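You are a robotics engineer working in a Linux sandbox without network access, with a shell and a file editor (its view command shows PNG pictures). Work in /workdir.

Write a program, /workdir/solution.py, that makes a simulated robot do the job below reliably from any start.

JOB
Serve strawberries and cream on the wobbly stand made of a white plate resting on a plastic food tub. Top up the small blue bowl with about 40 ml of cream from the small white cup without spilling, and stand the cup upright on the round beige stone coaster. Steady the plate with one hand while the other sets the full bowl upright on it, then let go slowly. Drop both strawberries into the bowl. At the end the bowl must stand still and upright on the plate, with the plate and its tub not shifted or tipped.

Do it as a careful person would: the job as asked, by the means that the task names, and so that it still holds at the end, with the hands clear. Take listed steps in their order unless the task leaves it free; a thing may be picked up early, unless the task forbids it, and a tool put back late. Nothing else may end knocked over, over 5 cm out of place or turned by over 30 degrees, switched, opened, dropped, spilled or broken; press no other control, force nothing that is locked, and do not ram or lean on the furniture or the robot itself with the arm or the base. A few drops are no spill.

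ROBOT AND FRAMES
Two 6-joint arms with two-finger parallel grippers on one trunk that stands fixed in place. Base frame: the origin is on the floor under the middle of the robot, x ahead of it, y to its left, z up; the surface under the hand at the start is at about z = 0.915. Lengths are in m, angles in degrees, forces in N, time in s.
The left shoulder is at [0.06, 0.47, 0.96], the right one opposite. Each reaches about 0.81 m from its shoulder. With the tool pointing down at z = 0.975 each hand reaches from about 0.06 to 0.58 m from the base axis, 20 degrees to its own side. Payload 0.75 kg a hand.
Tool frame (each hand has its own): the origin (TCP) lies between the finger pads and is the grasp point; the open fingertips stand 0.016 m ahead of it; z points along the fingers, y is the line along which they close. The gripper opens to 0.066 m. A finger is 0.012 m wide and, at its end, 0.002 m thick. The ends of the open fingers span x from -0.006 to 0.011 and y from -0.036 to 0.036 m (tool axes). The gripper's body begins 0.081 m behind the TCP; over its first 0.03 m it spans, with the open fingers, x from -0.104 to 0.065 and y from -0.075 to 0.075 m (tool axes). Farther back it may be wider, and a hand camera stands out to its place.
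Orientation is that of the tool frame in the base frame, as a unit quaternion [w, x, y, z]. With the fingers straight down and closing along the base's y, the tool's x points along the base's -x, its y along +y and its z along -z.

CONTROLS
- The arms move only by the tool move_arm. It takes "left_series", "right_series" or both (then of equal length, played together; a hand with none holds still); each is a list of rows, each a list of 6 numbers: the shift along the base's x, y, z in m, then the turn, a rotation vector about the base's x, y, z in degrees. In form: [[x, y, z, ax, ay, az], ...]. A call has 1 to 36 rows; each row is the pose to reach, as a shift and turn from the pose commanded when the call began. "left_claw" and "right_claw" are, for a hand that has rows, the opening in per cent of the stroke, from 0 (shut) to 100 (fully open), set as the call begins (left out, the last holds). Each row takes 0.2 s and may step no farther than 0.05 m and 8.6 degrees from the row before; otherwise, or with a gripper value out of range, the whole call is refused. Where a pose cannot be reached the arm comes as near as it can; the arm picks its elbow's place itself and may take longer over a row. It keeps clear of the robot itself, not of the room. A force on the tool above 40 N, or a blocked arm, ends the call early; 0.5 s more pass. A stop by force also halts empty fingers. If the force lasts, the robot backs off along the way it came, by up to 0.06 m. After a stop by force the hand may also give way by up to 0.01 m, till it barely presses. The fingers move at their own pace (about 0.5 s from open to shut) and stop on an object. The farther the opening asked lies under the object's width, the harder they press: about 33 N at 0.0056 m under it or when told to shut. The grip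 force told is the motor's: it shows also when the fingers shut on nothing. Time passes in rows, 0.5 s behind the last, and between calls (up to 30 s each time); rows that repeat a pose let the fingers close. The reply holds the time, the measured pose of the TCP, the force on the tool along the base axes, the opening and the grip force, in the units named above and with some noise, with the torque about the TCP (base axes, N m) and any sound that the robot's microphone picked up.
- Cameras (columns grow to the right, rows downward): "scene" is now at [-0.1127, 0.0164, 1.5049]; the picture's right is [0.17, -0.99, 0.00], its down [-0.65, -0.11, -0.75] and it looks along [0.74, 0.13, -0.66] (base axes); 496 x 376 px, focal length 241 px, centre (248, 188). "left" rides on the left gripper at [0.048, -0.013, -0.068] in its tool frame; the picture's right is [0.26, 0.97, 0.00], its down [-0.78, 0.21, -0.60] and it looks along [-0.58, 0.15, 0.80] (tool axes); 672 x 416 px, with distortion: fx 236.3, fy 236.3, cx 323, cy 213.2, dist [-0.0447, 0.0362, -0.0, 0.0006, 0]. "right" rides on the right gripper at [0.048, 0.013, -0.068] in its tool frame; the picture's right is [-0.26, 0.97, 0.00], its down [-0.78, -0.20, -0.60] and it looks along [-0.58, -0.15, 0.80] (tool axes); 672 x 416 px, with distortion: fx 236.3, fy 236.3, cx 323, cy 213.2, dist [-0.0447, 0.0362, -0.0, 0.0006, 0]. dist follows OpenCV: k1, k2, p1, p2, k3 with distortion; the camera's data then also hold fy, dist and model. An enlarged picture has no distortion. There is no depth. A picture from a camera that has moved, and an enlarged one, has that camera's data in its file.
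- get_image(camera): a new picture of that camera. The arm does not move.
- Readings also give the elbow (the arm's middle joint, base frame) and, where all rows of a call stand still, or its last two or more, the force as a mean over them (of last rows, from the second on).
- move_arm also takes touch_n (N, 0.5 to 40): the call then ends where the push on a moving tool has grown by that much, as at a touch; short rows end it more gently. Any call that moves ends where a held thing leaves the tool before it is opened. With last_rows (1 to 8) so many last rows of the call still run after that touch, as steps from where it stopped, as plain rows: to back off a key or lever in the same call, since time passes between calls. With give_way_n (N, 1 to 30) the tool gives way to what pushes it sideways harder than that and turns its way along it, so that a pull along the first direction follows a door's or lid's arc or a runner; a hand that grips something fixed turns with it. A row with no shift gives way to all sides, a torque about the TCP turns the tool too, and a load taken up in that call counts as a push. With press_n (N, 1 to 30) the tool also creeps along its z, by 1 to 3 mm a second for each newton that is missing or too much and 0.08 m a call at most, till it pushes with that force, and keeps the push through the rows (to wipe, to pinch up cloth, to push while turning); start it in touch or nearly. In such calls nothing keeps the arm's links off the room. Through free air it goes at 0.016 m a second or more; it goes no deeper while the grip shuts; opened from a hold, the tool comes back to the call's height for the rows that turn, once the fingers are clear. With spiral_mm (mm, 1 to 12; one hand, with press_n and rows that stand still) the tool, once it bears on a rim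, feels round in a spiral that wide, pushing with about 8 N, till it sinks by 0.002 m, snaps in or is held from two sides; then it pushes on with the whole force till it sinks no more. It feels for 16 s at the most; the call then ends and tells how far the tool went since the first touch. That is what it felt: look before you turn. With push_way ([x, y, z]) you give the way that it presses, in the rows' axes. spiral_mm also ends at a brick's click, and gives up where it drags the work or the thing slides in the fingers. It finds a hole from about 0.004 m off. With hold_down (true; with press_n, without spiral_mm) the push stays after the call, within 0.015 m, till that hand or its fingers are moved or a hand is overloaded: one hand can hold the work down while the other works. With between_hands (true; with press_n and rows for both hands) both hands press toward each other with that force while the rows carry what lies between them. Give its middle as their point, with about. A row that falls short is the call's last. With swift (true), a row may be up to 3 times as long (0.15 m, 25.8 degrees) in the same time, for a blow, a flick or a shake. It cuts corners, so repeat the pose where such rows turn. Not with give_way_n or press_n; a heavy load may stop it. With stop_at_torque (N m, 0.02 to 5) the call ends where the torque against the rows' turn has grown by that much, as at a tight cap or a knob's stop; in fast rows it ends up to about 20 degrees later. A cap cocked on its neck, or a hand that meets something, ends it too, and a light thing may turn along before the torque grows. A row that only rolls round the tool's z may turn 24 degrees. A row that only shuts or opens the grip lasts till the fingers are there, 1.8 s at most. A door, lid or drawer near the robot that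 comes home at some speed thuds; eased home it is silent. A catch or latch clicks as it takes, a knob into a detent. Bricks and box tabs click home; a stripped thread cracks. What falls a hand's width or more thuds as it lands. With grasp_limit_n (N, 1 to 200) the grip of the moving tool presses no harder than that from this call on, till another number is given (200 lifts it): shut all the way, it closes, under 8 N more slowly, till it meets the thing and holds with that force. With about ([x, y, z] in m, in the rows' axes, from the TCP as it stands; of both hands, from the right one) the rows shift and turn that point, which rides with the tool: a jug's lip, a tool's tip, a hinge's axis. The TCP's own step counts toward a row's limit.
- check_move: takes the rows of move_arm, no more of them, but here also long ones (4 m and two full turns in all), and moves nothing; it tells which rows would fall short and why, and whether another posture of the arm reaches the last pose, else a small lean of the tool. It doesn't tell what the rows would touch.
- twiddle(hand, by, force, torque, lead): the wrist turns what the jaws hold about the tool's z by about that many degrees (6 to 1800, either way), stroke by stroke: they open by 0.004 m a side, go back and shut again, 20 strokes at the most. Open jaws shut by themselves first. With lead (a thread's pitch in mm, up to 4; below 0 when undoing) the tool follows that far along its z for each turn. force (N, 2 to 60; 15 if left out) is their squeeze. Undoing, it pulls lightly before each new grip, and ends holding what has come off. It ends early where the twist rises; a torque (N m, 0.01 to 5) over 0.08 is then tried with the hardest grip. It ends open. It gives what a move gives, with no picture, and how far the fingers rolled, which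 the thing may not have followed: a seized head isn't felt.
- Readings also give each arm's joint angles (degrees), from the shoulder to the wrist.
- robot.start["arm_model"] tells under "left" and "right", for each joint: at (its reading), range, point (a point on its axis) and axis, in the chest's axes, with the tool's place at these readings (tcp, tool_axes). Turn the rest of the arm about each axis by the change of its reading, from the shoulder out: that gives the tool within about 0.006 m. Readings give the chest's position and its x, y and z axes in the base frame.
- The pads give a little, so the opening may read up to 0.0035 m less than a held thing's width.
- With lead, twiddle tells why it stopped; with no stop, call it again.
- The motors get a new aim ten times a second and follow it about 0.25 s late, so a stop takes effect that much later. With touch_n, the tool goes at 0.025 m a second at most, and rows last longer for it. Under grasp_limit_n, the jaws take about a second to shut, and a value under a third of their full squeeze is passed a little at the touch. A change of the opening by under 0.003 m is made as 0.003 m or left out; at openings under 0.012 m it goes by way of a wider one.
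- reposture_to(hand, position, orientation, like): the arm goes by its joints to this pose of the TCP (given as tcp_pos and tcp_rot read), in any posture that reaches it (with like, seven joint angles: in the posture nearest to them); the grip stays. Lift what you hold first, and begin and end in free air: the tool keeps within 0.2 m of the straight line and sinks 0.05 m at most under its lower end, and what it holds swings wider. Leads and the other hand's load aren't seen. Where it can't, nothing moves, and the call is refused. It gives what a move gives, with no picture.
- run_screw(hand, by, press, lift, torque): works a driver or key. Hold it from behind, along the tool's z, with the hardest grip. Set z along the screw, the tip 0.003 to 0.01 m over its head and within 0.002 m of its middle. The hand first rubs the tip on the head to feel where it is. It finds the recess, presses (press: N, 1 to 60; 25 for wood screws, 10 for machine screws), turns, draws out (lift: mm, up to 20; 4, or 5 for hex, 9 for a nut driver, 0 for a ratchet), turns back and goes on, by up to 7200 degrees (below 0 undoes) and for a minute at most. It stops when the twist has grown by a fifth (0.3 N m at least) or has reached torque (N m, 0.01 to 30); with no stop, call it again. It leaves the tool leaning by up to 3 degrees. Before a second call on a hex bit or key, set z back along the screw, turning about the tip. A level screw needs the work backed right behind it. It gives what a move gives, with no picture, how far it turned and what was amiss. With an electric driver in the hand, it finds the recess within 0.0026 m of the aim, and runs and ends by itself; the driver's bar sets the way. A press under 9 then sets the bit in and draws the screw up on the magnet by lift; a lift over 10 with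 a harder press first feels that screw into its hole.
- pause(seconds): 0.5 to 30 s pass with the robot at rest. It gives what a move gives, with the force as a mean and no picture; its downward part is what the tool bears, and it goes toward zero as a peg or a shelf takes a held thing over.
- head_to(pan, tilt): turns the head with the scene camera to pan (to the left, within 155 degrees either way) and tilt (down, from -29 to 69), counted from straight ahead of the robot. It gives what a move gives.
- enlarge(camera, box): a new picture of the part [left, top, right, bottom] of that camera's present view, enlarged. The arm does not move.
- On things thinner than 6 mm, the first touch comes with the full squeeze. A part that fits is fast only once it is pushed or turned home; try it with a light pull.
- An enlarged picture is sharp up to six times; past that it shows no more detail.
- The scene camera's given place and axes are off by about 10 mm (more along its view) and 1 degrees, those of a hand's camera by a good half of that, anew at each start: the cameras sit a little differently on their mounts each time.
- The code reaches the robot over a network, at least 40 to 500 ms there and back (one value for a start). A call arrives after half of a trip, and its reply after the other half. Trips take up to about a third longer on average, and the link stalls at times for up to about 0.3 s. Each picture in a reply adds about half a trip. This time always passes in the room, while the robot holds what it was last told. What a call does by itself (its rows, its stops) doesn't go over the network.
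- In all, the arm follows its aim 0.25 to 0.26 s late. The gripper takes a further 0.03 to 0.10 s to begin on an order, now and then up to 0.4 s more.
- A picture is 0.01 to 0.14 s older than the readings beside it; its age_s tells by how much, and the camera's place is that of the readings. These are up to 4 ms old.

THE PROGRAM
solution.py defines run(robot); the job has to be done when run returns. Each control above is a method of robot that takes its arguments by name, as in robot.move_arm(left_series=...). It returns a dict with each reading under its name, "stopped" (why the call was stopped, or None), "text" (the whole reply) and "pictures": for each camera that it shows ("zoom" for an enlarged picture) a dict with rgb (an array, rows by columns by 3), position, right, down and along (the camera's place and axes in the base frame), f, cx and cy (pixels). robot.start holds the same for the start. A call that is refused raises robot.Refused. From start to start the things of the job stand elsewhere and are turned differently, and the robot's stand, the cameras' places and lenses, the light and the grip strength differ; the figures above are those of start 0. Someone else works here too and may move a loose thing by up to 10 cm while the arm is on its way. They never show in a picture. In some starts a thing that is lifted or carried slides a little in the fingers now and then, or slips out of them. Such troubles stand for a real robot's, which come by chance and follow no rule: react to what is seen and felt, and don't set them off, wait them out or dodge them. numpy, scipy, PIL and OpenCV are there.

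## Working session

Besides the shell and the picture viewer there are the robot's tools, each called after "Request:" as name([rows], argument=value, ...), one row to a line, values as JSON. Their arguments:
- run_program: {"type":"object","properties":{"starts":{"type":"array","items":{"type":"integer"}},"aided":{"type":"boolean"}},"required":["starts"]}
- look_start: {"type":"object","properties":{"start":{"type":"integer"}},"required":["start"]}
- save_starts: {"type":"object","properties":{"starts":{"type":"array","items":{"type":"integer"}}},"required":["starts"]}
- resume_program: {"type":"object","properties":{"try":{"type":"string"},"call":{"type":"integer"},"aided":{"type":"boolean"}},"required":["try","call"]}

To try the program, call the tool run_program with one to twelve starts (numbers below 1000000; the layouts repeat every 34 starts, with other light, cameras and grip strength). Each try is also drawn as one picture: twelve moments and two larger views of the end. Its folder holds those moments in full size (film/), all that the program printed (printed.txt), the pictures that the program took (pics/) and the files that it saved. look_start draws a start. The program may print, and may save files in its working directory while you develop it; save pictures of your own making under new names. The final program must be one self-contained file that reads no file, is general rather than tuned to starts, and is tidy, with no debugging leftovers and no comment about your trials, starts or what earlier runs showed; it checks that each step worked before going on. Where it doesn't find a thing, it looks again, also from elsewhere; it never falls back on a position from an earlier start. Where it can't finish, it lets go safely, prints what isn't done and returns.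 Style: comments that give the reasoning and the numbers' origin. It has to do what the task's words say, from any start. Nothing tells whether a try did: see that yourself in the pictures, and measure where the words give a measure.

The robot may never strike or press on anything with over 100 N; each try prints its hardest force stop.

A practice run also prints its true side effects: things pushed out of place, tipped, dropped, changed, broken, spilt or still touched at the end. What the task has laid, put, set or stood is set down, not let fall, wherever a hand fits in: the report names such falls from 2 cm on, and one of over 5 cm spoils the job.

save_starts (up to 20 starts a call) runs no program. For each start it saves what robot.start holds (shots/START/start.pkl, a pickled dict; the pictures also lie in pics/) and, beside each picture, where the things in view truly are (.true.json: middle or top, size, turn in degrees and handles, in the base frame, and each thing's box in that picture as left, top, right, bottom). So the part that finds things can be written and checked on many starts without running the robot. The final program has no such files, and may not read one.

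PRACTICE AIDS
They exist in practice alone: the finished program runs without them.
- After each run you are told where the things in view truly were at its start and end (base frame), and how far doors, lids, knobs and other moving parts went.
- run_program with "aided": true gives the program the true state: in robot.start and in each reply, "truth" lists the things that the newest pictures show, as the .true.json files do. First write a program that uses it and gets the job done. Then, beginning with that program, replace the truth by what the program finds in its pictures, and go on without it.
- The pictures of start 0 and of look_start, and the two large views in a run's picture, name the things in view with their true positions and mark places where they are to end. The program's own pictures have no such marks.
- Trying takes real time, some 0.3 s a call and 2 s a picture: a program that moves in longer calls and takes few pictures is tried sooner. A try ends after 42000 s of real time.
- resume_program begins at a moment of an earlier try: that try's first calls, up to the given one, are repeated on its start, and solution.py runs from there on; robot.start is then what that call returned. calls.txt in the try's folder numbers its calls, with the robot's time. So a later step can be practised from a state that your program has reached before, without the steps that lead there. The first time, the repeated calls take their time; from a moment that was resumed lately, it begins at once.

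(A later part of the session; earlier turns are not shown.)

```bash
cd /workdir && cat dev/p4_map.py
```

```text
# --------------------------------------------------------------------- map

# Pan and tilt in degrees: first the view of the whole counter, then others.
HEAD_POSES = [(-8, 42), (-26, 46), (14, 46), (-8, 33)]
BERRIES = 2
MOVED = 0.006  # the head finds a thing again within a third of this


class Item:
    """A thing on the map: where its foot was last seen, and whether that is taken to hold."""

    def __init__(self, shape, floor=None):
        self.shape, self.name = shape, shape.name
        self.floor = floor  # how far above its foot other things stand on it
        self.foot, self.sure = None, False

    @property
    def model(self):
        return self.shape.at(self.foot)

    @property
    def top(self):
        return self.foot + UP * self.shape.height

    @property
    def seat(self):
        return self.foot + UP * self.floor

    def bears(self, foot, within):
        return foot is not None and abs(foot[Z] - self.seat[Z]) < 0.002 and apart(foot, self.foot) < within


class Scene:
    """Where the things stand, as the head camera sees them."""

    def __init__(self, head, arms):
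        self.head, self.arms = head, arms
        self.plate, self.coaster = Item(PLATE, PLATE_FLOOR), Item(COASTER, COASTER.height)
        self.bowl, self.cup = Item(BOWL), Item(CUP)
        self.berries = [Item(BERRY) for _ in range(BERRIES)]  # those that are not in the bowl yet
        self.television = None
        self.levelled = False

    def items(self):
        """The things that are not in a hand."""
        held = [arm.load.item for arm in self.arms if arm.load]
        return [item for item in (self.plate, self.coaster, self.bowl, self.cup, *self.berries) if item not in held]

    def standing(self, but=None):
        return [item for item in self.items() if item.foot is not None and item is not but]

    def obstacles(self, arm, target=None, leeway=0.0, over_counter=0.014):
        """What the arm must clear; the fingertips may come close to the target and to what it stands on.

        The margins cover the map's error and the arm's sag; leeway adds to them.
        """
        def about(item, obstacle):
            under_target = target and item.floor and item.bears(target.foot, item.shape.radius)
            return sparing(obstacle) if item is target or under_target else obstacle

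        counter = counter_top(over_counter + leeway)
        found = [sparing(counter) if target else counter]
        for item in self.standing():
            lift = PLATE_FLOOR if item is self.plate else 0  # the plate's rim overhangs
            found.append(about(item, post(item.foot + UP * lift, item.shape.radius, item.shape.height - lift,
                                          0.012 + leeway)))
        if self.plate.foot is not None:
            found.append(about(self.plate, post(self.plate.foot - UP * TUB_HEIGHT, TUB_RADIUS, TUB_HEIGHT,
                                                0.012 + leeway)))
        if self.television is not None:
            found += television_blocks(self.television, leeway)
        return found + [ball_cluster(*other.balls(), 0.03 + leeway) for other in self.arms if other is not arm]

    def hide(self, view, item, foot):
        """Mark what other things hide of an item at this foot."""
        for other in self.standing(but=item):
            if abs(other.top[Z] - foot[Z] - item.shape.height) > 0.015 and view.eye[Z] > other.top[Z]:
                in_front = other.top[Z] > foot[Z] + item.shape.height
            else:
                in_front = apart(view.eye, other.foot) < apart(view.eye, foot)
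            if in_front and other is not self.coaster:
                view.cover(other.shape.surface(other.foot), 0.002)

    def fit(self, eye, item, guess, leeway):
        """Fit the item's outline near a guess, in an enlarged picture; the fit gives its shift."""
        model = item.shape.at(guess)
        view = eye.look(model, leeway)
        self.hide(view, item, guess)
        search = leeway * view.focal / view.depth(guess)
        if item is self.plate and not self.levelled:
            # The plate's known size and height tell how the head camera is truly tilted, and how high.
            fit = Fit(lambda x: view.moved(x[2:] - [*x[:2], 0, 0, 0, 0], view.eye), model, np.zeros(8),
                      spread(0.05, 0.05, *[0.01] * 3, *[rad(1)] * 3), search, PLATE.rough, tries=4)
            self.levelled = fit.holds(0.75, 0.7)
            self.head.error += (fit.mean[2:].reshape(2, 3) @ view.axes.T).ravel() * self.levelled
            return fit
        return fit_standing(view, model, search, item.shape.rough)

    def measure(self, eye, item, guess, leeway):
        fit = self.fit(eye, item, guess, leeway)
        return guess + [*fit.mean[:2], 0] if fit.holds(0.65, 0.4) and fit.score > 0.13 * fit.seen else None

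    def seek(self, eye, item, near=None, within=np.inf):
        """Search one camera's whole view for the item: on the plate, on the coaster, on the counter."""
        whole, others = eye.look(), self.standing(but=item)
        bearers = [other for other in others if other.floor and not item.floor]
        for other in others:
            if not other.floor:
                whole.cover(other.shape.surface(other.foot), 0.001)
        for bearer in (*bearers, None):
            if bearer is None and self.plate in others:
                whole.cover(PLATE.surface(self.plate.foot), 0.001)
            height = bearer.seat[Z] if bearer else COUNTER + TUB_HEIGHT * (item is self.plate)
            for guess in candidates(whole, item.shape, height):
                if bearer and not bearer.bears(guess, bearer.shape.radius - 0.01):
                    continue
                if near is None or apart(guess, near) < within:
                    foot = self.measure(eye, item, guess, 0.022)
                    if foot is not None and all(other.floor or apart(foot, other.foot) > 0.02 for other in others):
                        return foot
        return None

    def locate(self, item):
        """Make sure of the item's place: where it was, else anywhere, with the head turned several ways."""
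        self.head.turn_to(HEAD_POSES[0])
        foot = None if item.foot is None else self.measure(self.head, item, item.foot, 0.012)
        for angles in HEAD_POSES:
            if foot is None:
                self.head.turn_to(angles)
                foot = self.seek(self.head, item)
        self.head.turn_to(HEAD_POSES[0])
        item.sure = foot is not None
        if item.sure:
            item.foot = foot

    def review(self, spot):
        """Look whether a thing near a spot has been moved; what an arm hides counts as unmoved."""
        for item in self.standing():
            if apart(item.foot, spot) < 0.2:
                foot = self.measure(self.head, item, item.foot, 0.012)
                if foot is None:
                    foot = self.seek(self.head, item, item.foot, 0.13)
                if foot is not None and apart(foot, item.foot) > MOVED:
                    item.foot = foot
                    raise Trouble(f"the {item.name} has been moved")

    def find_television(self):
        for angles in HEAD_POSES:
            self.head.turn_to(angles)
            corner = television_corner(self.head.look())
            if corner is not None:
                view = self.head.look(television_edges(corner), 0.04)
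                fit = fit_standing(view, television_edges(corner), 0.03 * view.focal / view.depth(corner))
                self.television = corner + [*fit.mean[:2], 0] if fit.holds(0.5) else corner
                break
        self.head.turn_to(HEAD_POSES[0])

    def portrait(self, item):
        """The head's enlarged picture of an item, placed to match its outline; None where it hardly shows."""
        fit = self.fit(self.head, item, item.foot, 0.008)
        return fit.view_of(fit.mean) if fit.holds(0.7, 0.6) else None

    def prospect(self, arm, item, tcp, rot):
        """The share of an item's outline that the hand's camera would show from a pose."""
        view = arm.mounted(arm.masked(arm.camera), tcp, rot)
        self.hide(view, item, item.foot)
        return view.shows(view.project(np.concatenate([edge[1] for edge in item.model(view.eye)]))).mean()

    def sight(self, arm, item, may_hide=False):
        """Correct the hand's place on the map by what its camera shows of the item; gives that picture.

        With may_hide, it is no trouble if the item is missed where the load has to hide it.
        """
        if arm.landmark is not item:
            # The map errs from thing to thing, the more the farther they are apart.
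            off = 0.003 + 0.025 * apart(item.foot, arm.looked_at)
            arm.doubt = arm.doubt + spread(off, off, 0.002, *[0] * 6)
        arm.landmark, arm.looked_at = item, item.foot
        leeway = 0.005 + 1.8 * arm.uncertainty(item.top)
        view = arm.look(item.model, leeway)
        self.hide(view, item, item.foot)
        fit = Fit(lambda error: arm.mounted(view, *arm.pose(error)), item.model, arm.error, arm.doubt,
                  leeway * view.focal / np.linalg.norm(item.top - view.eye), item.shape.rough, tries=8)
        # Glossy sides mirror the counter and show no edge. The less is seen, the more of it must agree.
        support = np.interp(fit.seen, [0.1, 0.25, 0.6, 1], [0.75, 0.6, 0.6, 0.5])
        if item is self.coaster:
            support = 0.72  # it is matt, and the counter's grain can pass for 0.6 of its outline
        if not fit.holds(support, 0.1) or fit.surprise > 18:  # so far off, the item is likelier to have moved
            if may_hide and fit.expected < 0.25:
                return view
            raise Trouble(f"the {arm.side} camera does not show the {item.name} where it was")
        arm.error, arm.doubt = fit.mean, fit.cov + DRIFT / 20
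        return fit.view_of(fit.mean)
```

```bash
cd /workdir && sed -n 1,380p dev/p5_job.py
```

```text
# --------------------------------------------------------------------- job

AZIMUTHS = rad(np.arange(-180, 180, 7.5))
CUP_GRIP = 0.033  # TCP above the cup's foot: the pads then lie on its belly
OFF_MIDDLE = 0.011  # the cup may go this far from the coaster's middle, which leaves 16 mm to its edge
RIM_OPENING = 0.024  # leaves 10 mm on either side of the bowl's wall
BERRY_OPENING = 0.052
PORTION = 40e-6  # cubic metres of cream
STEEPEST = rad(84)  # the cup is as good as empty at this tilt
# Folded in front of the shoulder and turned outward, an arm leaves the head's view free.
TUCKED = {"left": rad([20, -37, 106, 0, 111, 0]), "right": rad([-20, -37, 106, 0, 111, 0])}
HOVER = 0.045  # a load arrives this far over its place, well above the plate's rim
DETOUR = 2.5  # the merit that an extra step must gain: about what a room of 0.5 costs
TOO_TIGHT = -4.0  # the merit of a room of 0.35, which is about 10 mm to the television
ATTEMPTS = 6


def way_in(tcp, rot, distances):
    """Poses on the straight way along the fingers to a pose, on a new last axis."""
    return tcp[..., None, :] - np.array(distances)[:, None] * rot[..., None, :, Z], rot[..., None, :, :]


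def rate(arm, poses, hand, obstacles):
    """Merit of each option: by the least room over its poses, and a little by its wrist's twist."""
    joints = inverse(arm.shoulder, *poses)
    merits = np.full(joints.shape[:-2], -100.0)
    reached = np.all((joints > Q_LOW) & (joints < Q_HIGH), (-2, -1))
    twist = np.sum(joints[reached][..., [3, 5]] ** 2, -1).max(-1)
    merits[reached] = merit(rooms(arm.shoulder, joints[reached], hand, obstacles).min(-2)) - 0.03 * twist
    return merits


def around(spot, distance):
    """A spot, and six more at a distance round it; each with a small cost for being off."""
    offsets = np.vstack([np.zeros(3), heading(np.arange(6) * np.pi / 3)])
    return spot + distance * offsets, 0.3 * np.linalg.norm(offsets, axis=1)


def lattice(step, lifts):
    """Offsets of up to three steps along x and y, at each of some heights."""
    return np.stack(np.meshgrid(*[np.arange(-3, 4) * step] * 2, lifts), -1).reshape(-1, 3)


def tilt_that_keeps(amount, depth_at_lip):
    """The cup's tilt at which this much cream stands in it, that deep over its lip."""
    tilts = np.linspace(STEEPEST, rad(1), 84)[:, None]
    heights = np.linspace(*CUP_INSIDE[[0, -1], 1], 48)
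    radii = inner_radius(CUP_INSIDE, heights)
    # Of each slice of the cup, the cream fills the part beyond a chord.
    chords = np.clip((CUP.rim - ((CUP.height - heights) * np.cos(tilts) + depth_at_lip) / np.sin(tilts)) / radii, -1, 1)
    areas = radii ** 2 * (np.arccos(chords) - chords * np.sqrt(1 - chords ** 2))
    return np.interp(amount, areas.mean(1) * np.ptp(heights), tilts[:, 0])


# The ways to pour: toward an azimuth, with the fingers pointing by a twist beside
# that, and with the lip aside of the bowl's middle, where its mouth is hardly shorter.
POURS = np.stack(np.meshgrid(AZIMUTHS, rad(10) * np.arange(-3, 4), 0.008 * np.arange(-2, 3)), -1).reshape(-1, 3)


def cup_grip(cup, pitch):
    return Load(cup, -UP * CUP_GRIP @ aim(0, pitch), aim(0, pitch).T)


def pouring_pose(load, bowl_foot, pour, tilt):
    """The cup's lip just past the bowl's middle, its lowest point 7 mm over the rim."""
    azimuth, twist, aside = np.moveaxis(pour, -1, 0)
    axes = turn(Z, azimuth) @ turn(Y, tilt)
    hanging = np.max([(CUP.height - z) * np.cos(tilt) + (r - CUP.top_radius) * np.sin(tilt) for r, z in CUP.profile], 0)
    lip = (bowl_foot + 0.003 * heading(azimuth) + axes[..., Y] * aside[..., None]
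           + UP * (BOWL.height + 0.007 + hanging)[..., None])
    return load.tool_pose(lip - apply(axes, [CUP.top_radius, 0, CUP.height]), axes @ turn(Z, twist))


def rim_pinch(bowl, pitch, side, depth):
    """The bowl pinched by its left (side 1) or right wall, the fingertips this deep under the rim."""
    rot = turn(X, -side * BOWL_FLARE) @ aim(0, pitch)
    height = BOWL.height - depth + 0.010  # the tips end 10 mm under the pads' middle
    tcp = np.array([0, side * (inner_radius(BOWL_INSIDE, height) + BOWL_WALL / 2), height]) - rot @ PAD
    return Load(bowl, -tcp @ rot, rot.T)


class Job:
    """The steps of the job. Each goes on from whatever state it finds, so it can be repeated."""

    def __init__(self, robot):
        self.robot = robot
        self.left, self.right = self.arms = Arm(robot, "left"), Arm(robot, "right")
        self.head = Head(robot, self.arms)
        self.scene = Scene(self.head, self.arms)
        self.random = np.random.default_rng(0)
        self.troubles = 0  # in the present step
        self.first_level = self.level = None  # of the cream in the bowl
        self.to_keep = None  # the cream that is to stay in the cup
        self.poured = False  # since the level was last read
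        self.steadying = False

    # Choosing, finding and recovering

    def pick(self, merits):
        """Index of the best option; after a trouble, chance picks among the good ones."""
        if merits.max() < merit(np.array([0.1])):
            raise Trouble("there is no room for the hand")
        merits = merits + self.random.normal(0, 0.08 * self.troubles, merits.shape)
        return np.unravel_index(merits.argmax(), merits.shape)

    def travel(self, arm, tcp, rot):
        """Keep well above the counter on the way, since things on it may be moved meanwhile."""
        leeway = 0.005 + arm.uncertainty(arm.tcp) / 2
        arm.travel(tcp, rot, self.scene.obstacles(arm, leeway=leeway, over_counter=0.055))

    def tuck(self, arm):
        if np.abs(arm.joints - TUCKED[arm.side]).max() > rad(10):
            self.travel(arm, *forward(arm.shoulder, TUCKED[arm.side])[1:])

    def withdraw(self, arm):
        if arm.way_out:
            tcp, rot = arm.way_out
            arm.line(tcp + UP * (arm.load.slid if arm.load else 0), rot, CLOSE)
            arm.way_out = None

    def overlook(self, arm, item):
        """Look at an item from afar and, as far as the arm's reach allows, from above."""
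        pitches, distances = rad([60, 70, 80, 95]), np.array([0.22, 0.28, 0.34, 0.4])[:, None, None]
        rots = aim(AZIMUTHS[:, None], pitches)
        tcps = item.top - distances[..., None] * (rots @ arm.stated.axes[Z])
        merits = rate(arm, way_in(tcps, rots, [0]), arm.hand(STROKE), self.scene.obstacles(arm, leeway=0.03))
        choice = self.pick(merits + pitches - 3 * distances)
        arm.grip(STROKE)
        self.travel(arm, tcps[choice], rots[choice[1:]])
        if not arm.camera:
            arm.calibrate()
        self.scene.review(item.foot)
        return self.scene.sight(arm, item)

    def glance(self, arm, item):
        """A further look from so close that little of the item may show; the move can do without it."""
        with contextlib.suppress(Trouble):
            self.scene.sight(arm, item)

    def introduce(self, arm):
        """Before a hand goes near anything, find it on the map by the biggest thing there."""
        if not arm.camera or arm.uncertainty(arm.tcp) > 0.03:
            self.overlook(arm, self.scene.plate)

    def find(self, *items):
        """Make sure of where things are: with the head, or else with the cameras of free hands."""
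        scene = self.scene
        for item in items:
            if self.is_held(item):
                continue
            if not item.sure:
                scene.locate(item)
            for arm in (self.right, self.left):
                if not item.sure and scene.plate.sure and self.is_free(arm):
                    self.overlook(arm, scene.plate)
                    foot = scene.seek(arm, item)
                    self.tuck(arm)
                    if foot is not None:
                        item.foot, item.sure = foot, True
            if not item.sure:
                raise Trouble(f"the {item.name} is nowhere to be seen")

    def look_into(self, vessel, read):
        """What `read` makes of a picture of the vessel: the head's, or else a free hand's from above."""
        view = self.scene.portrait(vessel)
        result = view and read(view)
        if not result:
            arm = self.left if self.right.load else self.right
            self.introduce(arm)
            result = read(self.overlook(arm, vessel))
            self.tuck(arm)
        return result

    def is_held(self, item):
        return any(arm.holds(item) for arm in self.arms)

    def is_free(self, arm):
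        return not arm.load and not (arm is self.left and self.steadying)

    def stand_aside(self, arm, item, leeway):
        """Hold the load, near where it is now, so that the arm does not hide an item from the head."""
        spots = arm.tcp + lattice(0.05, COUNTER + np.array([0.09, 0.15, 0.21]) - arm.load_pose()[0][Z])
        spots = spots[spots[:, X] > min(arm.tcp[X], self.scene.plate.foot[X] - 0.1) - 0.001, None]  # over the counter
        swings = rad(np.arange(-75, 76, 15))
        rots = turn(Z, swings) @ arm.rot
        poses = way_in(spots, rots, [0])
        merits = rate(arm, poses, arm.hand(), self.scene.obstacles(arm, leeway=0.01, over_counter=0.055))
        merits += 0.3 * np.maximum(rate(arm, poses, arm.hand(), [self.head.sightline(item, leeway)]), -10)
        spot, swing = self.pick(merits - 3 * np.linalg.norm(spots - arm.tcp, axis=-1) - 0.3 * np.abs(swings))
        self.travel(arm, spots[spot, 0], rots[swing])

    def take_stock(self):
        """After a trouble: back out the way the hands came, clear the head's view and look anew."""
        for arm in self.arms:
            if arm.load:
                arm.await_fingers()
                with contextlib.suppress(Trouble):
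                    arm.check_load()
            if self.is_free(arm) and arm.way_out:
                arm.grip(arm.approach_opening)
            if arm.load or self.is_free(arm):
                self.withdraw(arm)
            if arm.load and not arm.load.firm:
                self.put_aside(arm)
            # The more often a step has failed, the less the hand's place on the map is trusted.
            arm.doubt = arm.doubt + DRIFT + (self.troubles - 1) * FIRST_DOUBT / 8
        for arm in self.arms:
            if self.is_free(arm):
                self.tuck(arm)
            elif arm.load:
                self.stand_aside(arm, arm.landmark if arm.landmark in self.scene.standing() else self.scene.plate, 0.06)
        for item in self.scene.items():
            self.scene.locate(item)

    def attempt(self, step):
        for self.troubles in range(ATTEMPTS):
            try:
                if self.troubles:
                    self.take_stock()
                step()
                return True
            except (Trouble, self.robot.Refused) as trouble:
                print(f"Trouble: {trouble}.")
        return False

    # Taking and setting down

    def approach(self, arm, item, tcp, rot, opening, distances):
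        """Come in along the fingers, with a look at the item from each distance."""
        stops = way_in(tcp, rot, distances)[0]
        arm.grip(opening)
        self.travel(arm, stops[0], rot)
        self.scene.review(item.foot)
        self.scene.sight(arm, item)
        arm.way_out, arm.approach_opening = (stops[0], rot), opening
        for stop in stops[1:]:
            arm.reach(stop, rot, CLOSE, 0.003)
            self.scene.sight(arm, item)
        if np.linalg.norm(arm.tcp - stops[-1]) > 0.002:
            arm.reach(stops[-1], rot, CLOSE, 0.0015)
            self.scene.sight(arm, item)
        arm.reach(tcp, rot, CLOSE, 0.0015)

    def vantage(self, arm, item, tcp, rot):
        """A place near a pose from which the hand's camera sees much of an item past the load."""
        spots = tcp + lattice(0.04, [0, 0.04, 0.08])
        shares = np.array([self.scene.prospect(arm, item, spot, rot) for spot in spots])
        merits = rate(arm, way_in(spots, rot, [0]), arm.hand(), self.scene.obstacles(arm, leeway=0.008))
        return spots[self.pick(merits - 8 * np.maximum(0.6 - shares, 0) - 5 * np.linalg.norm(spots - tcp, axis=1))]

    def carry_to(self, arm, item, tcp, rot, firm=False):
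        """Bring the load to a pose over an item, and look at that; first from aside, if the load hides too much."""
        scene, stops = self.scene, [tcp]
        # Less than 0.08 m of an outline is too easily mistaken.
        if self.troubles or scene.prospect(arm, item, tcp, rot) * 2 * np.pi * item.shape.radius < 0.08:
            stops.insert(0, self.vantage(arm, item, tcp, rot))
        for k, stop in enumerate(stops):
            self.travel(arm, stop, rot)
            arm.way_out = stop, rot
            scene.review(item.foot)
            arm.check_load(firm)
            scene.sight(arm, item, may_hide=k > 0)

    def rate_places(self, arm, load, spots, opening, bearer):
        """Merit of bringing the load down on each spot, turned to each azimuth, and drawing back."""
        tcps, rots = way_in(*load.tool_pose(spots[:, None], turn(Z, AZIMUTHS)), [0, 0, 0.03, 0.06])
        tcps[..., 0, Z] += HOVER
        return rate(arm, (tcps, rots), arm.hand(opening), self.scene.obstacles(arm, bearer or load.item))

    def free_spots(self, arm):
        """Places on the counter with room for the load. In line with the plate there is counter for sure."""
        spots = self.scene.plate.foot * [1, 1, 0] + [(x, y, COUNTER) for x in (-0.06, -0.02, 0.02, 0.06, 0.12)
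                                                    for y in np.arange(-0.24, 0.37, 0.04)]
        room = [obstacle(spots[:, None], arm.load.ball()[3:])[:, 0] for obstacle in self.scene.obstacles(arm)[1:]]
        return spots[np.min(room, 0) > 1.5]

    def set_down(self, arm, bearer, spots, costs):
        """Stand the load on the best of some spots, on a bearer or on the counter; let go and draw back."""
        load, opening = arm.load, arm.approach_opening
        foot, axes = arm.load_pose()
        swings = np.abs(bearing(heading(AZIMUTHS - bearing(axes[:, X]))))
        merits = self.rate_places(arm, load, spots, opening, bearer) - costs[:, None] + costs.min()
        spot, azimuth = self.pick(merits if load.firm else merits - 2 * swings)  # a loose load is swung least
        spot, axes = spots[spot], turn(Z, AZIMUTHS[azimuth])
        hover = load.tool_pose(spot + UP * HOVER, axes)
        if bearer:
            self.carry_to(arm, bearer, *hover)
        elif np.linalg.norm(foot - spot) > HOVER + 0.015 or swings[azimuth] > rad(12):
            self.travel(arm, *hover)
            arm.check_load()
        arm.way_out = hover
        arm.reach(*load.tool_pose(spot + UP * (0.022 + load.doubt), axes), CLOSE)
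        arm.check_load()
        if bearer:
            self.glance(arm, bearer)
        arm.reach(*load.tool_pose(spot + UP * (0.008 + load.doubt), axes), CLOSE)
        if load.item.shape in (CUP, BOWL):
            self.touch_down(arm, *load.tool_pose(spot, axes))
        else:
            arm.reach(*load.tool_pose(spot + UP * 0.001, axes), CREEP)  # fruit is too soft to press down
        load.item.foot = np.append(arm.load_pose()[0][:2], spot[Z])
        arm.way_out = arm.tcp - 0.07 * arm.rot[:, Z], arm.rot
        arm.let_go(opening)
        if load.item.shape is CUP:
            # The open fingers clear its belly by only 3 mm a side, so they leave it by sight.
            self.glance(arm, load.item)
        arm.line(arm.tcp - 0.025 * arm.rot[:, Z], arm.rot, CREEP, learn=False)
        self.withdraw(arm)

    def put_aside(self, arm):
        """Stand the load where it came from, or on a free spot that is nearer."""
        spots = np.vstack([arm.load.origin, self.free_spots(arm)])
        self.set_down(arm, None, spots, 15 * apart(spots, arm.load_pose()[0]))

    @staticmethod
    def touch_down(arm, tcp, rot):
        """Lower by small steps till the hand stops following: friction hides the force of a touch."""
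        for height in np.arange(0.004 + arm.load.doubt, -0.016, -0.002):
            arm.line(tcp + UP * height, rot, CREEP, learn=False)
            # Friction alone can hold the hand back by 4 mm, so a touch that comes early must be plainer.
            if arm.tcp[Z] - tcp[Z] - height > (0.0035 if height < 0.001 else 0.0065):
                return
        raise Trouble(f"the {arm.load.item.name} finds no support")

    # The cup

    def steepest(self):
        """The tilt to pour at. In the time given, the cream drains till it stands 3 mm over the lip."""
        return tilt_that_keeps(self.to_keep, 0.003)

    def rate_pours(self, load, bowl_foot, pours=POURS):
        poses = pouring_pose(load, bowl_foot, pours[:, None], np.linspace(0, self.steepest(), 5))
        merits = rate(self.right, poses, self.right.hand(2 * CUP.radius), self.scene.obstacles(self.right))
        return merits - pours ** 2 @ [0, 2, 2000]

    def rate_coaster(self, load):
        spots, costs = around(self.scene.coaster.seat, OFF_MIDDLE)
        return np.max(self.rate_places(self.right, load, spots, STROKE, self.scene.coaster) - costs[:, None])

    def cup_grasps(self):
        """The best pitch to hold the cup at, and the merit of taking it from each azimuth.

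        The cup keeps its pitch in the hand, so that must suit taking, pouring and setting down;
        where one of the last two is too tight, it costs an extra step instead.
        """
        arm, scene, options = self.right, self.scene, []
        for pitch in rad([33, 36, 39, 42, 46, 50, 55, 62]):
            load = cup_grip(scene.cup, pitch)
            takes = rate(arm, way_in(*load.tool_pose(scene.cup.foot, turn(Z, AZIMUTHS)), [0, 0.04, 0.09]),
                         arm.hand(STROKE), scene.obstacles(arm, scene.cup))
            pour = self.rate_pours(load, scene.bowl.foot).max() if self.needs_cream() else 0
            options.append((takes.max() + max(pour, TOO_TIGHT) + max(self.rate_coaster(load), TOO_TIGHT), pitch, takes))
        return max(options, key=lambda option: option[0])[1:]

    def take_cup(self):
        arm, cup = self.right, self.scene.cup
        if arm.load:
            return
        self.find(cup)
        self.introduce(arm)
        pitch, merits = self.cup_grasps()
        azimuth = AZIMUTHS[self.pick(merits)]
        self.approach(arm, cup, cup.foot + UP * CUP_GRIP, aim(azimuth, pitch), STROKE, [0.09, 0.055, 0.03])
        arm.clasp(limit=30, seconds=1.6)
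        if not 0.050 < arm.opening < 0.063:
            raise Trouble("the fingers did not close on the cup")
        arm.hold(cup, azimuth)
        arm.way_out = arm.load.tool_pose(arm.load.origin + UP * HOVER, turn(Z, azimuth))
        self.withdraw(arm)
        arm.check_load(firm=True)

    def put_cup_on_coaster(self):
        """Where the cup had to be taken at a pitch that does not suit the coaster, change the grip on the way."""
        arm, coaster = self.right, self.scene.coaster
        self.find(coaster)
        if self.rate_coaster(arm.load) < TOO_TIGHT:
            spots = self.free_spots(arm)
            self.set_down(arm, None, spots, 5 * apart(spots, arm.load_pose()[0]))
```

```bash
cd /workdir && sed -n 381,750p dev/p5_job.py
```

```text
            self.tuck(arm)
            self.take_cup()
        self.set_down(arm, coaster, *around(coaster.seat, OFF_MIDDLE))

    def read_level(self, item, inside):
        level = self.look_into(item, lambda view: cream_level(view, item.foot, inside))
        if level is None:
            raise Trouble(f"the cream's level in the {item.name} does not show")
        return level

    def pour(self, amount):
        """Pour in one brisk motion: a slow trickle would run back down the cup's wall."""
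        arm, scene = self.right, self.scene
        steepest = self.steepest()
        ready = max(tilt_that_keeps(self.to_keep + amount, 0) - rad(14), 0.0)
        way = POURS[self.pick(self.rate_pours(arm.load, scene.bowl.foot))]

        def pose(tilt):
            return pouring_pose(arm.load, scene.bowl.foot + UP * arm.load.doubt, way, np.asarray(tilt))

        def tip(start, end):
            arm.follow(lambda t: inverse(arm.shoulder, *pose(start + (end - start) * t)), CARRY)

        tcp, rot = pose(0.0)
        self.carry_to(arm, scene.bowl, tcp + UP * 0.025, rot, firm=True)
        arm.reach(*pose(0.0), CLOSE, 0.003)
        tip(0.0, ready)
        arm.check_load(firm=True)
        scene.sight(arm, scene.bowl, may_hide=True)
        arm.reach(*pose(ready), CLOSE)
        fractions = np.concatenate([eased(17), np.ones(5), 1 - eased(12)])
        arm.send(inverse(arm.shoulder, *pose(ready + (steepest - ready) * fractions)))
        self.poured = True
        arm.check_load()
        arm.reach(*pose(ready), CLOSE, 0.005)
        tip(ready, 0.0)
        self.withdraw(arm)

    def missing(self):
        return PORTION - volume(BOWL_INSIDE, self.first_level, self.level)

    def needs_cream(self):
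        return self.missing() > 6e-6  # within 6 ml is "about" right, and so little could not be poured cleanly

    def make_room_to_pour(self):
        """Where the bowl stands too tight to pour into, or bars the way to the cup, move it to a freer spot."""
        arm, scene = self.right, self.scene
        if not arm.holds(scene.bowl):
            grip, barred = arm.load, False
            if not grip:
                self.find(scene.cup)
                pitch, takes = self.cup_grasps()
                grip = cup_grip(scene.cup, pitch)
                barred = takes.max() < TOO_TIGHT and apart(scene.cup.foot, scene.bowl.foot) < 0.13
            if self.rate_pours(grip, scene.bowl.foot).max() > TOO_TIGHT and not barred:
                return
            if arm.load:
                self.put_cup_on_coaster()
            self.take_bowl(COUNTER)
        spots, straight = self.free_spots(arm), POURS[np.all(POURS[:, 1:] == 0, 1)]
        merits = self.rate_pours(cup_grip(scene.cup, rad(45)), spots[:, None, None], straight).max(1)
        crowding = sum(np.maximum(0.15 - apart(spots, item.foot), 0) for item in (scene.cup, scene.coaster))
        self.set_down(arm, None, spots, 5 * apart(spots, arm.load_pose()[0]) + 50 * crowding - merits)
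        self.tuck(arm)
        self.find(scene.bowl)

    def top_up_bowl(self):
        arm, scene = self.right, self.scene
        self.find(scene.plate, scene.coaster, scene.bowl)
        if self.to_keep is None:
            self.find(scene.cup)
            self.first_level = self.level = self.read_level(scene.bowl, BOWL_INSIDE)
            self.to_keep = volume(CUP_INSIDE, CUP_INSIDE[0, 1], self.read_level(scene.cup, CUP_INSIDE)) - PORTION
        while self.needs_cream():
            if not self.poured:
                if self.to_keep < -PORTION / 2:
                    raise Trouble("the cup has run out of cream")
                self.make_room_to_pour()
                self.take_cup()
                self.pour(self.missing())
            if arm.load:
                self.stand_aside(arm, scene.bowl, 0.01)
            self.level = self.read_level(scene.bowl, BOWL_INSIDE)
            self.to_keep -= self.missing()
            self.poured = False
        print(f"Poured {(PORTION - self.missing()) * 1e6:.0f} ml of cream.")

    def stand_cup(self):
        arm, cup, coaster = self.right, self.scene.cup, self.scene.coaster
        within = COASTER.radius - CUP.profile[0, 0] - 0.005
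        if not coaster.bears(cup.foot, within):
            self.take_cup()
            self.put_cup_on_coaster()
        self.tuck(arm)
        self.find(cup)
        self.scene.review(coaster.foot)
        if not coaster.bears(cup.foot, within):
            raise Trouble("the cup does not stand on the coaster")

    # The plate and the bowl

    def choose_plate_pinch(self):
        """The fingers lie flat on the flange, the camera above it; they may come in slantwise."""
        arm, plate = self.left, self.scene.plate
        slants = rad([0, -15, 15, -30, 30])
        rots = turn(Z, AZIMUTHS[:, None]) @ turn(Y, FLANGE_SLOPE) @ turn(Z, slants) @ aim(0, 0, -np.pi / 2)
        tcps = plate.foot + UP * 0.0168 - 0.086 * heading(AZIMUTHS[:, None]) - rots @ PAD
        choice = self.pick(rate(arm, way_in(tcps, rots, [0, 0.025, 0.05]), arm.hand(0.04),
                                self.scene.obstacles(arm, plate)) - slants ** 2)
        return tcps[choice], rots[choice]

    def steady_plate(self):
        arm, scene = self.left, self.scene
        self.introduce(arm)
        tcp, rot = self.choose_plate_pinch()
        arm.grip(0.04)
        # From the level of the rim its outline is a thin line, so the first looks are from above.
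        above = tcp - 0.07 * rot[:, Z] + UP * 0.08
        self.travel(arm, above, rot)
        scene.review(tcp)
        scene.sight(arm, scene.plate)
        arm.way_out, arm.approach_opening = (above, rot), 0.04
        for distance, height in ((0.05, 0.035), (0.045, 0), (0.028, 0)):
            arm.reach(tcp - distance * rot[:, Z] + UP * height, rot, CLOSE)
            scene.sight(arm, scene.plate)
        arm.way_out = tcp - 0.045 * rot[:, Z], rot
        arm.grip(0.022)
        for speed in (CLOSE, CREEP):
            arm.reach(tcp, rot, speed, 0.001)
            self.glance(arm, scene.plate)
        arm.reach(tcp, rot, CREEP, 0.0008)
        # A light squeeze lets the plate lie as it does, rather than as the pads do.
        arm.clasp(limit=6, seconds=2.4)
        if not 0.002 < arm.opening < 0.009:  # the flange is 4 mm thick
            raise Trouble("the fingers did not close on the plate")
        self.steadying = True

    def release_plate(self):
        arm = self.left
        if self.steadying:
            self.steadying = False
            arm.let_go(0.022)
            arm.line(*arm.way_out, CREEP)
            arm.way_out = arm.tcp + UP * 0.07, arm.rot
            self.withdraw(arm)

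    def clear_of_plate(self):
        """Where the bowl can rise past the plate's rim."""
        bowl, plate = self.scene.bowl, self.scene.plate
        missing = (PLATE.radius + BOWL.radius + 0.025 - apart(bowl.foot, plate.foot)) * (bowl.foot[Z] < plate.foot[Z])
        return bowl.foot + max(missing, 0) * heading(bearing(bowl.foot - plate.foot))

    def choose_bowl_grasp(self):
        arm, scene, options = self.right, self.scene, []
        depth = np.clip(BOWL.height - self.level - 0.004, 0.014, 0.021)  # the tips stay out of the cream
        hand, obstacles = arm.hand(RIM_OPENING), scene.obstacles(arm, scene.bowl)
        raised = self.clear_of_plate() + UP * np.array([0.01, 0.11])[:, None]
        for side in (-1, 1):
            for pitch in rad([50, 60, 70, 80, 90]):
                load = rim_pinch(scene.bowl, pitch, side, depth)
                take = rate(arm, way_in(*load.tool_pose(scene.bowl.foot, turn(Z, AZIMUTHS)), [0, 0.04, 0.08]),
                            hand, obstacles)
                take += rate(arm, load.tool_pose(raised, turn(Z, AZIMUTHS[:, None])), hand, obstacles) / 2
                put = self.rate_places(arm, load, scene.plate.seat[None], RIM_OPENING, scene.plate)
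                options.append((take.max() + put.max(), take, load))
        _, take, load = max(options, key=lambda option: option[0])
        return AZIMUTHS[self.pick(take)], load

    def take_bowl(self, goal_height):
        arm, bowl = self.right, self.scene.bowl
        if arm.load:
            return
        self.find(bowl)
        self.introduce(arm)
        azimuth, load = self.choose_bowl_grasp()
        axes, clear = turn(Z, azimuth), self.clear_of_plate()
        self.approach(arm, bowl, *load.tool_pose(bowl.foot, axes), RIM_OPENING, [0.08, 0.05, 0.025])
        arm.clasp(limit=200, seconds=1.2)
        if not LEAST_OPENING[bowl.name] < arm.opening < 0.009:
            raise Trouble("the fingers did not close on the bowl's wall")
        arm.hold(bowl, azimuth)
        foot, arm.load.origin = arm.load.origin, clear
        arm.way_out = arm.load.tool_pose(clear + UP * 0.010, axes)
        arm.reach(*arm.load.tool_pose(foot + UP * 0.008, axes), CREEP, 0.003)
        arm.check_load(firm=True)
        arm.reach(*arm.load.tool_pose(clear + UP * 0.010, axes), CLOSE, 0.004)
        arm.way_out = arm.load.tool_pose(np.append(clear[:2], goal_height + HOVER), axes)
        self.withdraw(arm)
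        arm.check_load(firm=True)

    def serve_bowl(self):
        scene = self.scene
        plate, bowl = scene.plate, scene.bowl
        within = 0.015  # then it stands in the plate's well, and over the tub
        if not plate.bears(bowl.foot, within):
            self.find(plate)
            if not self.steadying:
                self.steady_plate()
            self.take_bowl(plate.seat[Z])
            self.set_down(self.right, plate, plate.seat[None], np.zeros(1))
        self.tuck(self.right)
        self.release_plate()
        self.find(bowl)
        if not plate.bears(bowl.foot, within):
            raise Trouble("the bowl does not stand in the middle of the plate")

    # The strawberries

    def berry_grasps(self, arm, berry):
        """Merits and poses of the ways to take a strawberry where it is widest."""
        pitches = rad([45, 52, 60, 70, 80, 90])
        rots = aim(AZIMUTHS[:, None], pitches)
        tcps = berry.foot + UP * 0.014 - rots @ PAD
        merits = rate(arm, way_in(tcps, rots, [0, 0.045, 0.09]), arm.hand(BERRY_OPENING),
                      self.scene.obstacles(arm, berry))
        return merits - 0.5 * (pitches - rad(70)) ** 2, tcps, rots

    def take_berry(self, arm, berry):
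        if arm.load:
            return
        self.find(berry)
        self.introduce(arm)
        merits, tcps, rots = self.berry_grasps(arm, berry)
        choice = self.pick(merits)
        self.approach(arm, berry, tcps[choice], rots[choice], BERRY_OPENING, [0.09, 0.045])
        arm.clasp(limit=3, seconds=2.4)  # soft food keeps a dent from 7 N on
        if not 0.018 < arm.opening < 0.042:
            raise Trouble("the fingers did not close on the strawberry")
        arm.hold(berry, 0.0)
        self.withdraw(arm)
        arm.check_load()

    def drops(self, arm):
        """Merits and poses with the pads in the bowl's mouth: the lower and the more central, the better."""
        bowl = self.scene.bowl
        spots, costs = around(bowl.top, 0.012)
        pitches, lifts = rad([16, 25, 35, 50, 65]), np.array([0, 0.01, 0.02])
        rots = aim(AZIMUTHS[:, None], pitches)
        # Flatter fingers must stay higher to clear the near rim.
        heights = lifts[:, None, None] + np.maximum(0.024 - 0.028 * np.tan(pitches), 0.002)
        tcps = spots[:, None, None, None] + UP * heights[..., None] - rots @ PAD
        poses = tcps[..., None, :] + UP * [[0], [HOVER]], rots[..., None, :, :]
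        merits = rate(arm, poses, arm.hand(0.045), self.scene.obstacles(arm, bowl))
        return merits - costs[:, None, None, None] - 30 * heights, tcps, rots

    def drop_berry(self, arm):
        scene = self.scene
        merits, tcps, rots = self.drops(arm)
        choice = self.pick(merits)
        tcp, rot = tcps[choice], rots[choice[2:]]
        self.travel(arm, tcp + UP * HOVER, rot)
        arm.way_out = tcp + UP * HOVER, rot
        for height in (0.02, 0):
            scene.sight(arm, scene.bowl)
            arm.reach(tcp + UP * height, rot, CLOSE, 0.003)
        arm.check_load()
        arm.load.item.shape, arm.load = FALLEN_BERRY, None
        arm.grip(0.045, limit=3)
        self.withdraw(arm)
        self.tuck(arm)

    def bring_berry(self, berry):
        """The strawberries lie on the left. Where that hand can't reach the bowl, it passes them to the right."""
        server, helper = self.arms
        if self.drops(server)[0].max() < self.drops(helper)[0].max() - DETOUR:
            server, helper = helper, server
        if not (server.load or helper.load):
            self.find(berry)
            if self.berry_grasps(server, berry)[0].max() < self.berry_grasps(helper, berry)[0].max() - DETOUR:
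                self.tuck(server)
                self.take_berry(helper, berry)
        if helper.load:
            spots = self.free_spots(helper)
            # With 0.09 m of free counter round it, the other hand can take it and won't mistake it.
            crowding = sum(np.maximum(0.09 + item.shape.radius - apart(spots, item.foot), 0)
                           for item in self.scene.standing() if item is not self.scene.bowl)
            self.set_down(helper, None, spots, 5 * apart(spots, server.shoulder) + 30 * crowding)
        self.tuck(helper)
        self.take_berry(server, berry)
        self.drop_berry(server)

    def add_berry(self):
        bowl, outside = self.scene.bowl, self.scene.berries
        berry, before = outside[0], BERRIES - len(outside)

        def has_arrived():
            return self.look_into(bowl, lambda view: count_berries(view, bowl.foot) > before)

        self.find(bowl)
        # One that is neither held nor on the map may have slipped from the fingers over the bowl.
        if berry.foot is not None or self.is_held(berry) or not has_arrived():
            self.bring_berry(berry)
            if not has_arrived():
                raise Trouble("the strawberry does not show in the bowl")
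        outside.remove(berry)

    # Beginning and ending

    def survey(self):
        """Draw each hand straight back to its shoulder, which needs no map; turn it aside, and look."""
        for arm in self.arms:
            arm.sync()
            start, goal = arm.joints, TUCKED[arm.side]
            folded = np.array([start[0], *goal[1:5], start[5]])
            arm.follow(lambda t: start + (folded - start) * t[:, None], FREE)
            arm.follow(lambda t: folded + (goal - folded) * t[:, None], FREE)
        for item in self.scene.items():
            self.scene.locate(item)
        self.scene.find_television()
        self.find(*self.scene.items())
        self.scene.berries.sort(key=lambda berry: apart(berry.foot, self.scene.plate.foot))

    def inspect(self):
        """With the hands clear, see that all still holds; redo what does not."""
        scene = self.scene
        was = scene.plate.foot
        for arm in self.arms:
            self.tuck(arm)
        scene.plate.sure = scene.bowl.sure = scene.cup.sure = False
        self.find(scene.plate, scene.bowl, scene.cup)
        if apart(scene.plate.foot, was) > MOVED:
            print(f"The plate has shifted by {apart(scene.plate.foot, was) * 1000:.0f} mm.")
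        self.stand_cup()
        self.serve_bowl()
        self.tuck(self.left)

    def clear_away(self):
        """Stand whatever is held on a free part of the counter, and take the hands away."""
        self.release_plate()
        for arm in self.arms:
            if arm.load:
                self.withdraw(arm)
                self.put_aside(arm)
            self.tuck(arm)

    def give_up(self):
        """Clear away. Failing that, lower a load straight down till it bears on something, and let go there."""
        self.attempt(self.clear_away)
        for arm in self.arms:
            if arm.load:
                with contextlib.suppress(Trouble, self.robot.Refused):
                    arm.load.doubt = max(arm.load_pose()[0][Z] - COUNTER, 0)
                    self.touch_down(arm, arm.tcp - UP * arm.load.doubt, arm.rot)
                    arm.let_go(arm.approach_opening)
                    arm.line(arm.tcp - 0.07 * arm.rot[:, Z], arm.rot, CREEP)


def run(robot):
    job = Job(robot)
    steps = [(job.survey, "finding the things"),
             (job.top_up_bowl, "topping up the bowl"),
             (job.stand_cup, "standing the cup on the coaster"),
             (job.serve_bowl, "setting the bowl on the plate"),
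             (job.add_berry, "dropping the first strawberry in"),
             (job.add_berry, "dropping the second strawberry in"),
             (job.inspect, "checking the result")]
    for k, (step, _) in enumerate(steps):
        if not job.attempt(step):
            job.give_up()
            print("Not done:", ", ".join(name for _, name in steps[k:]) + ".")
            return
    print("The strawberries and cream are served.")
```

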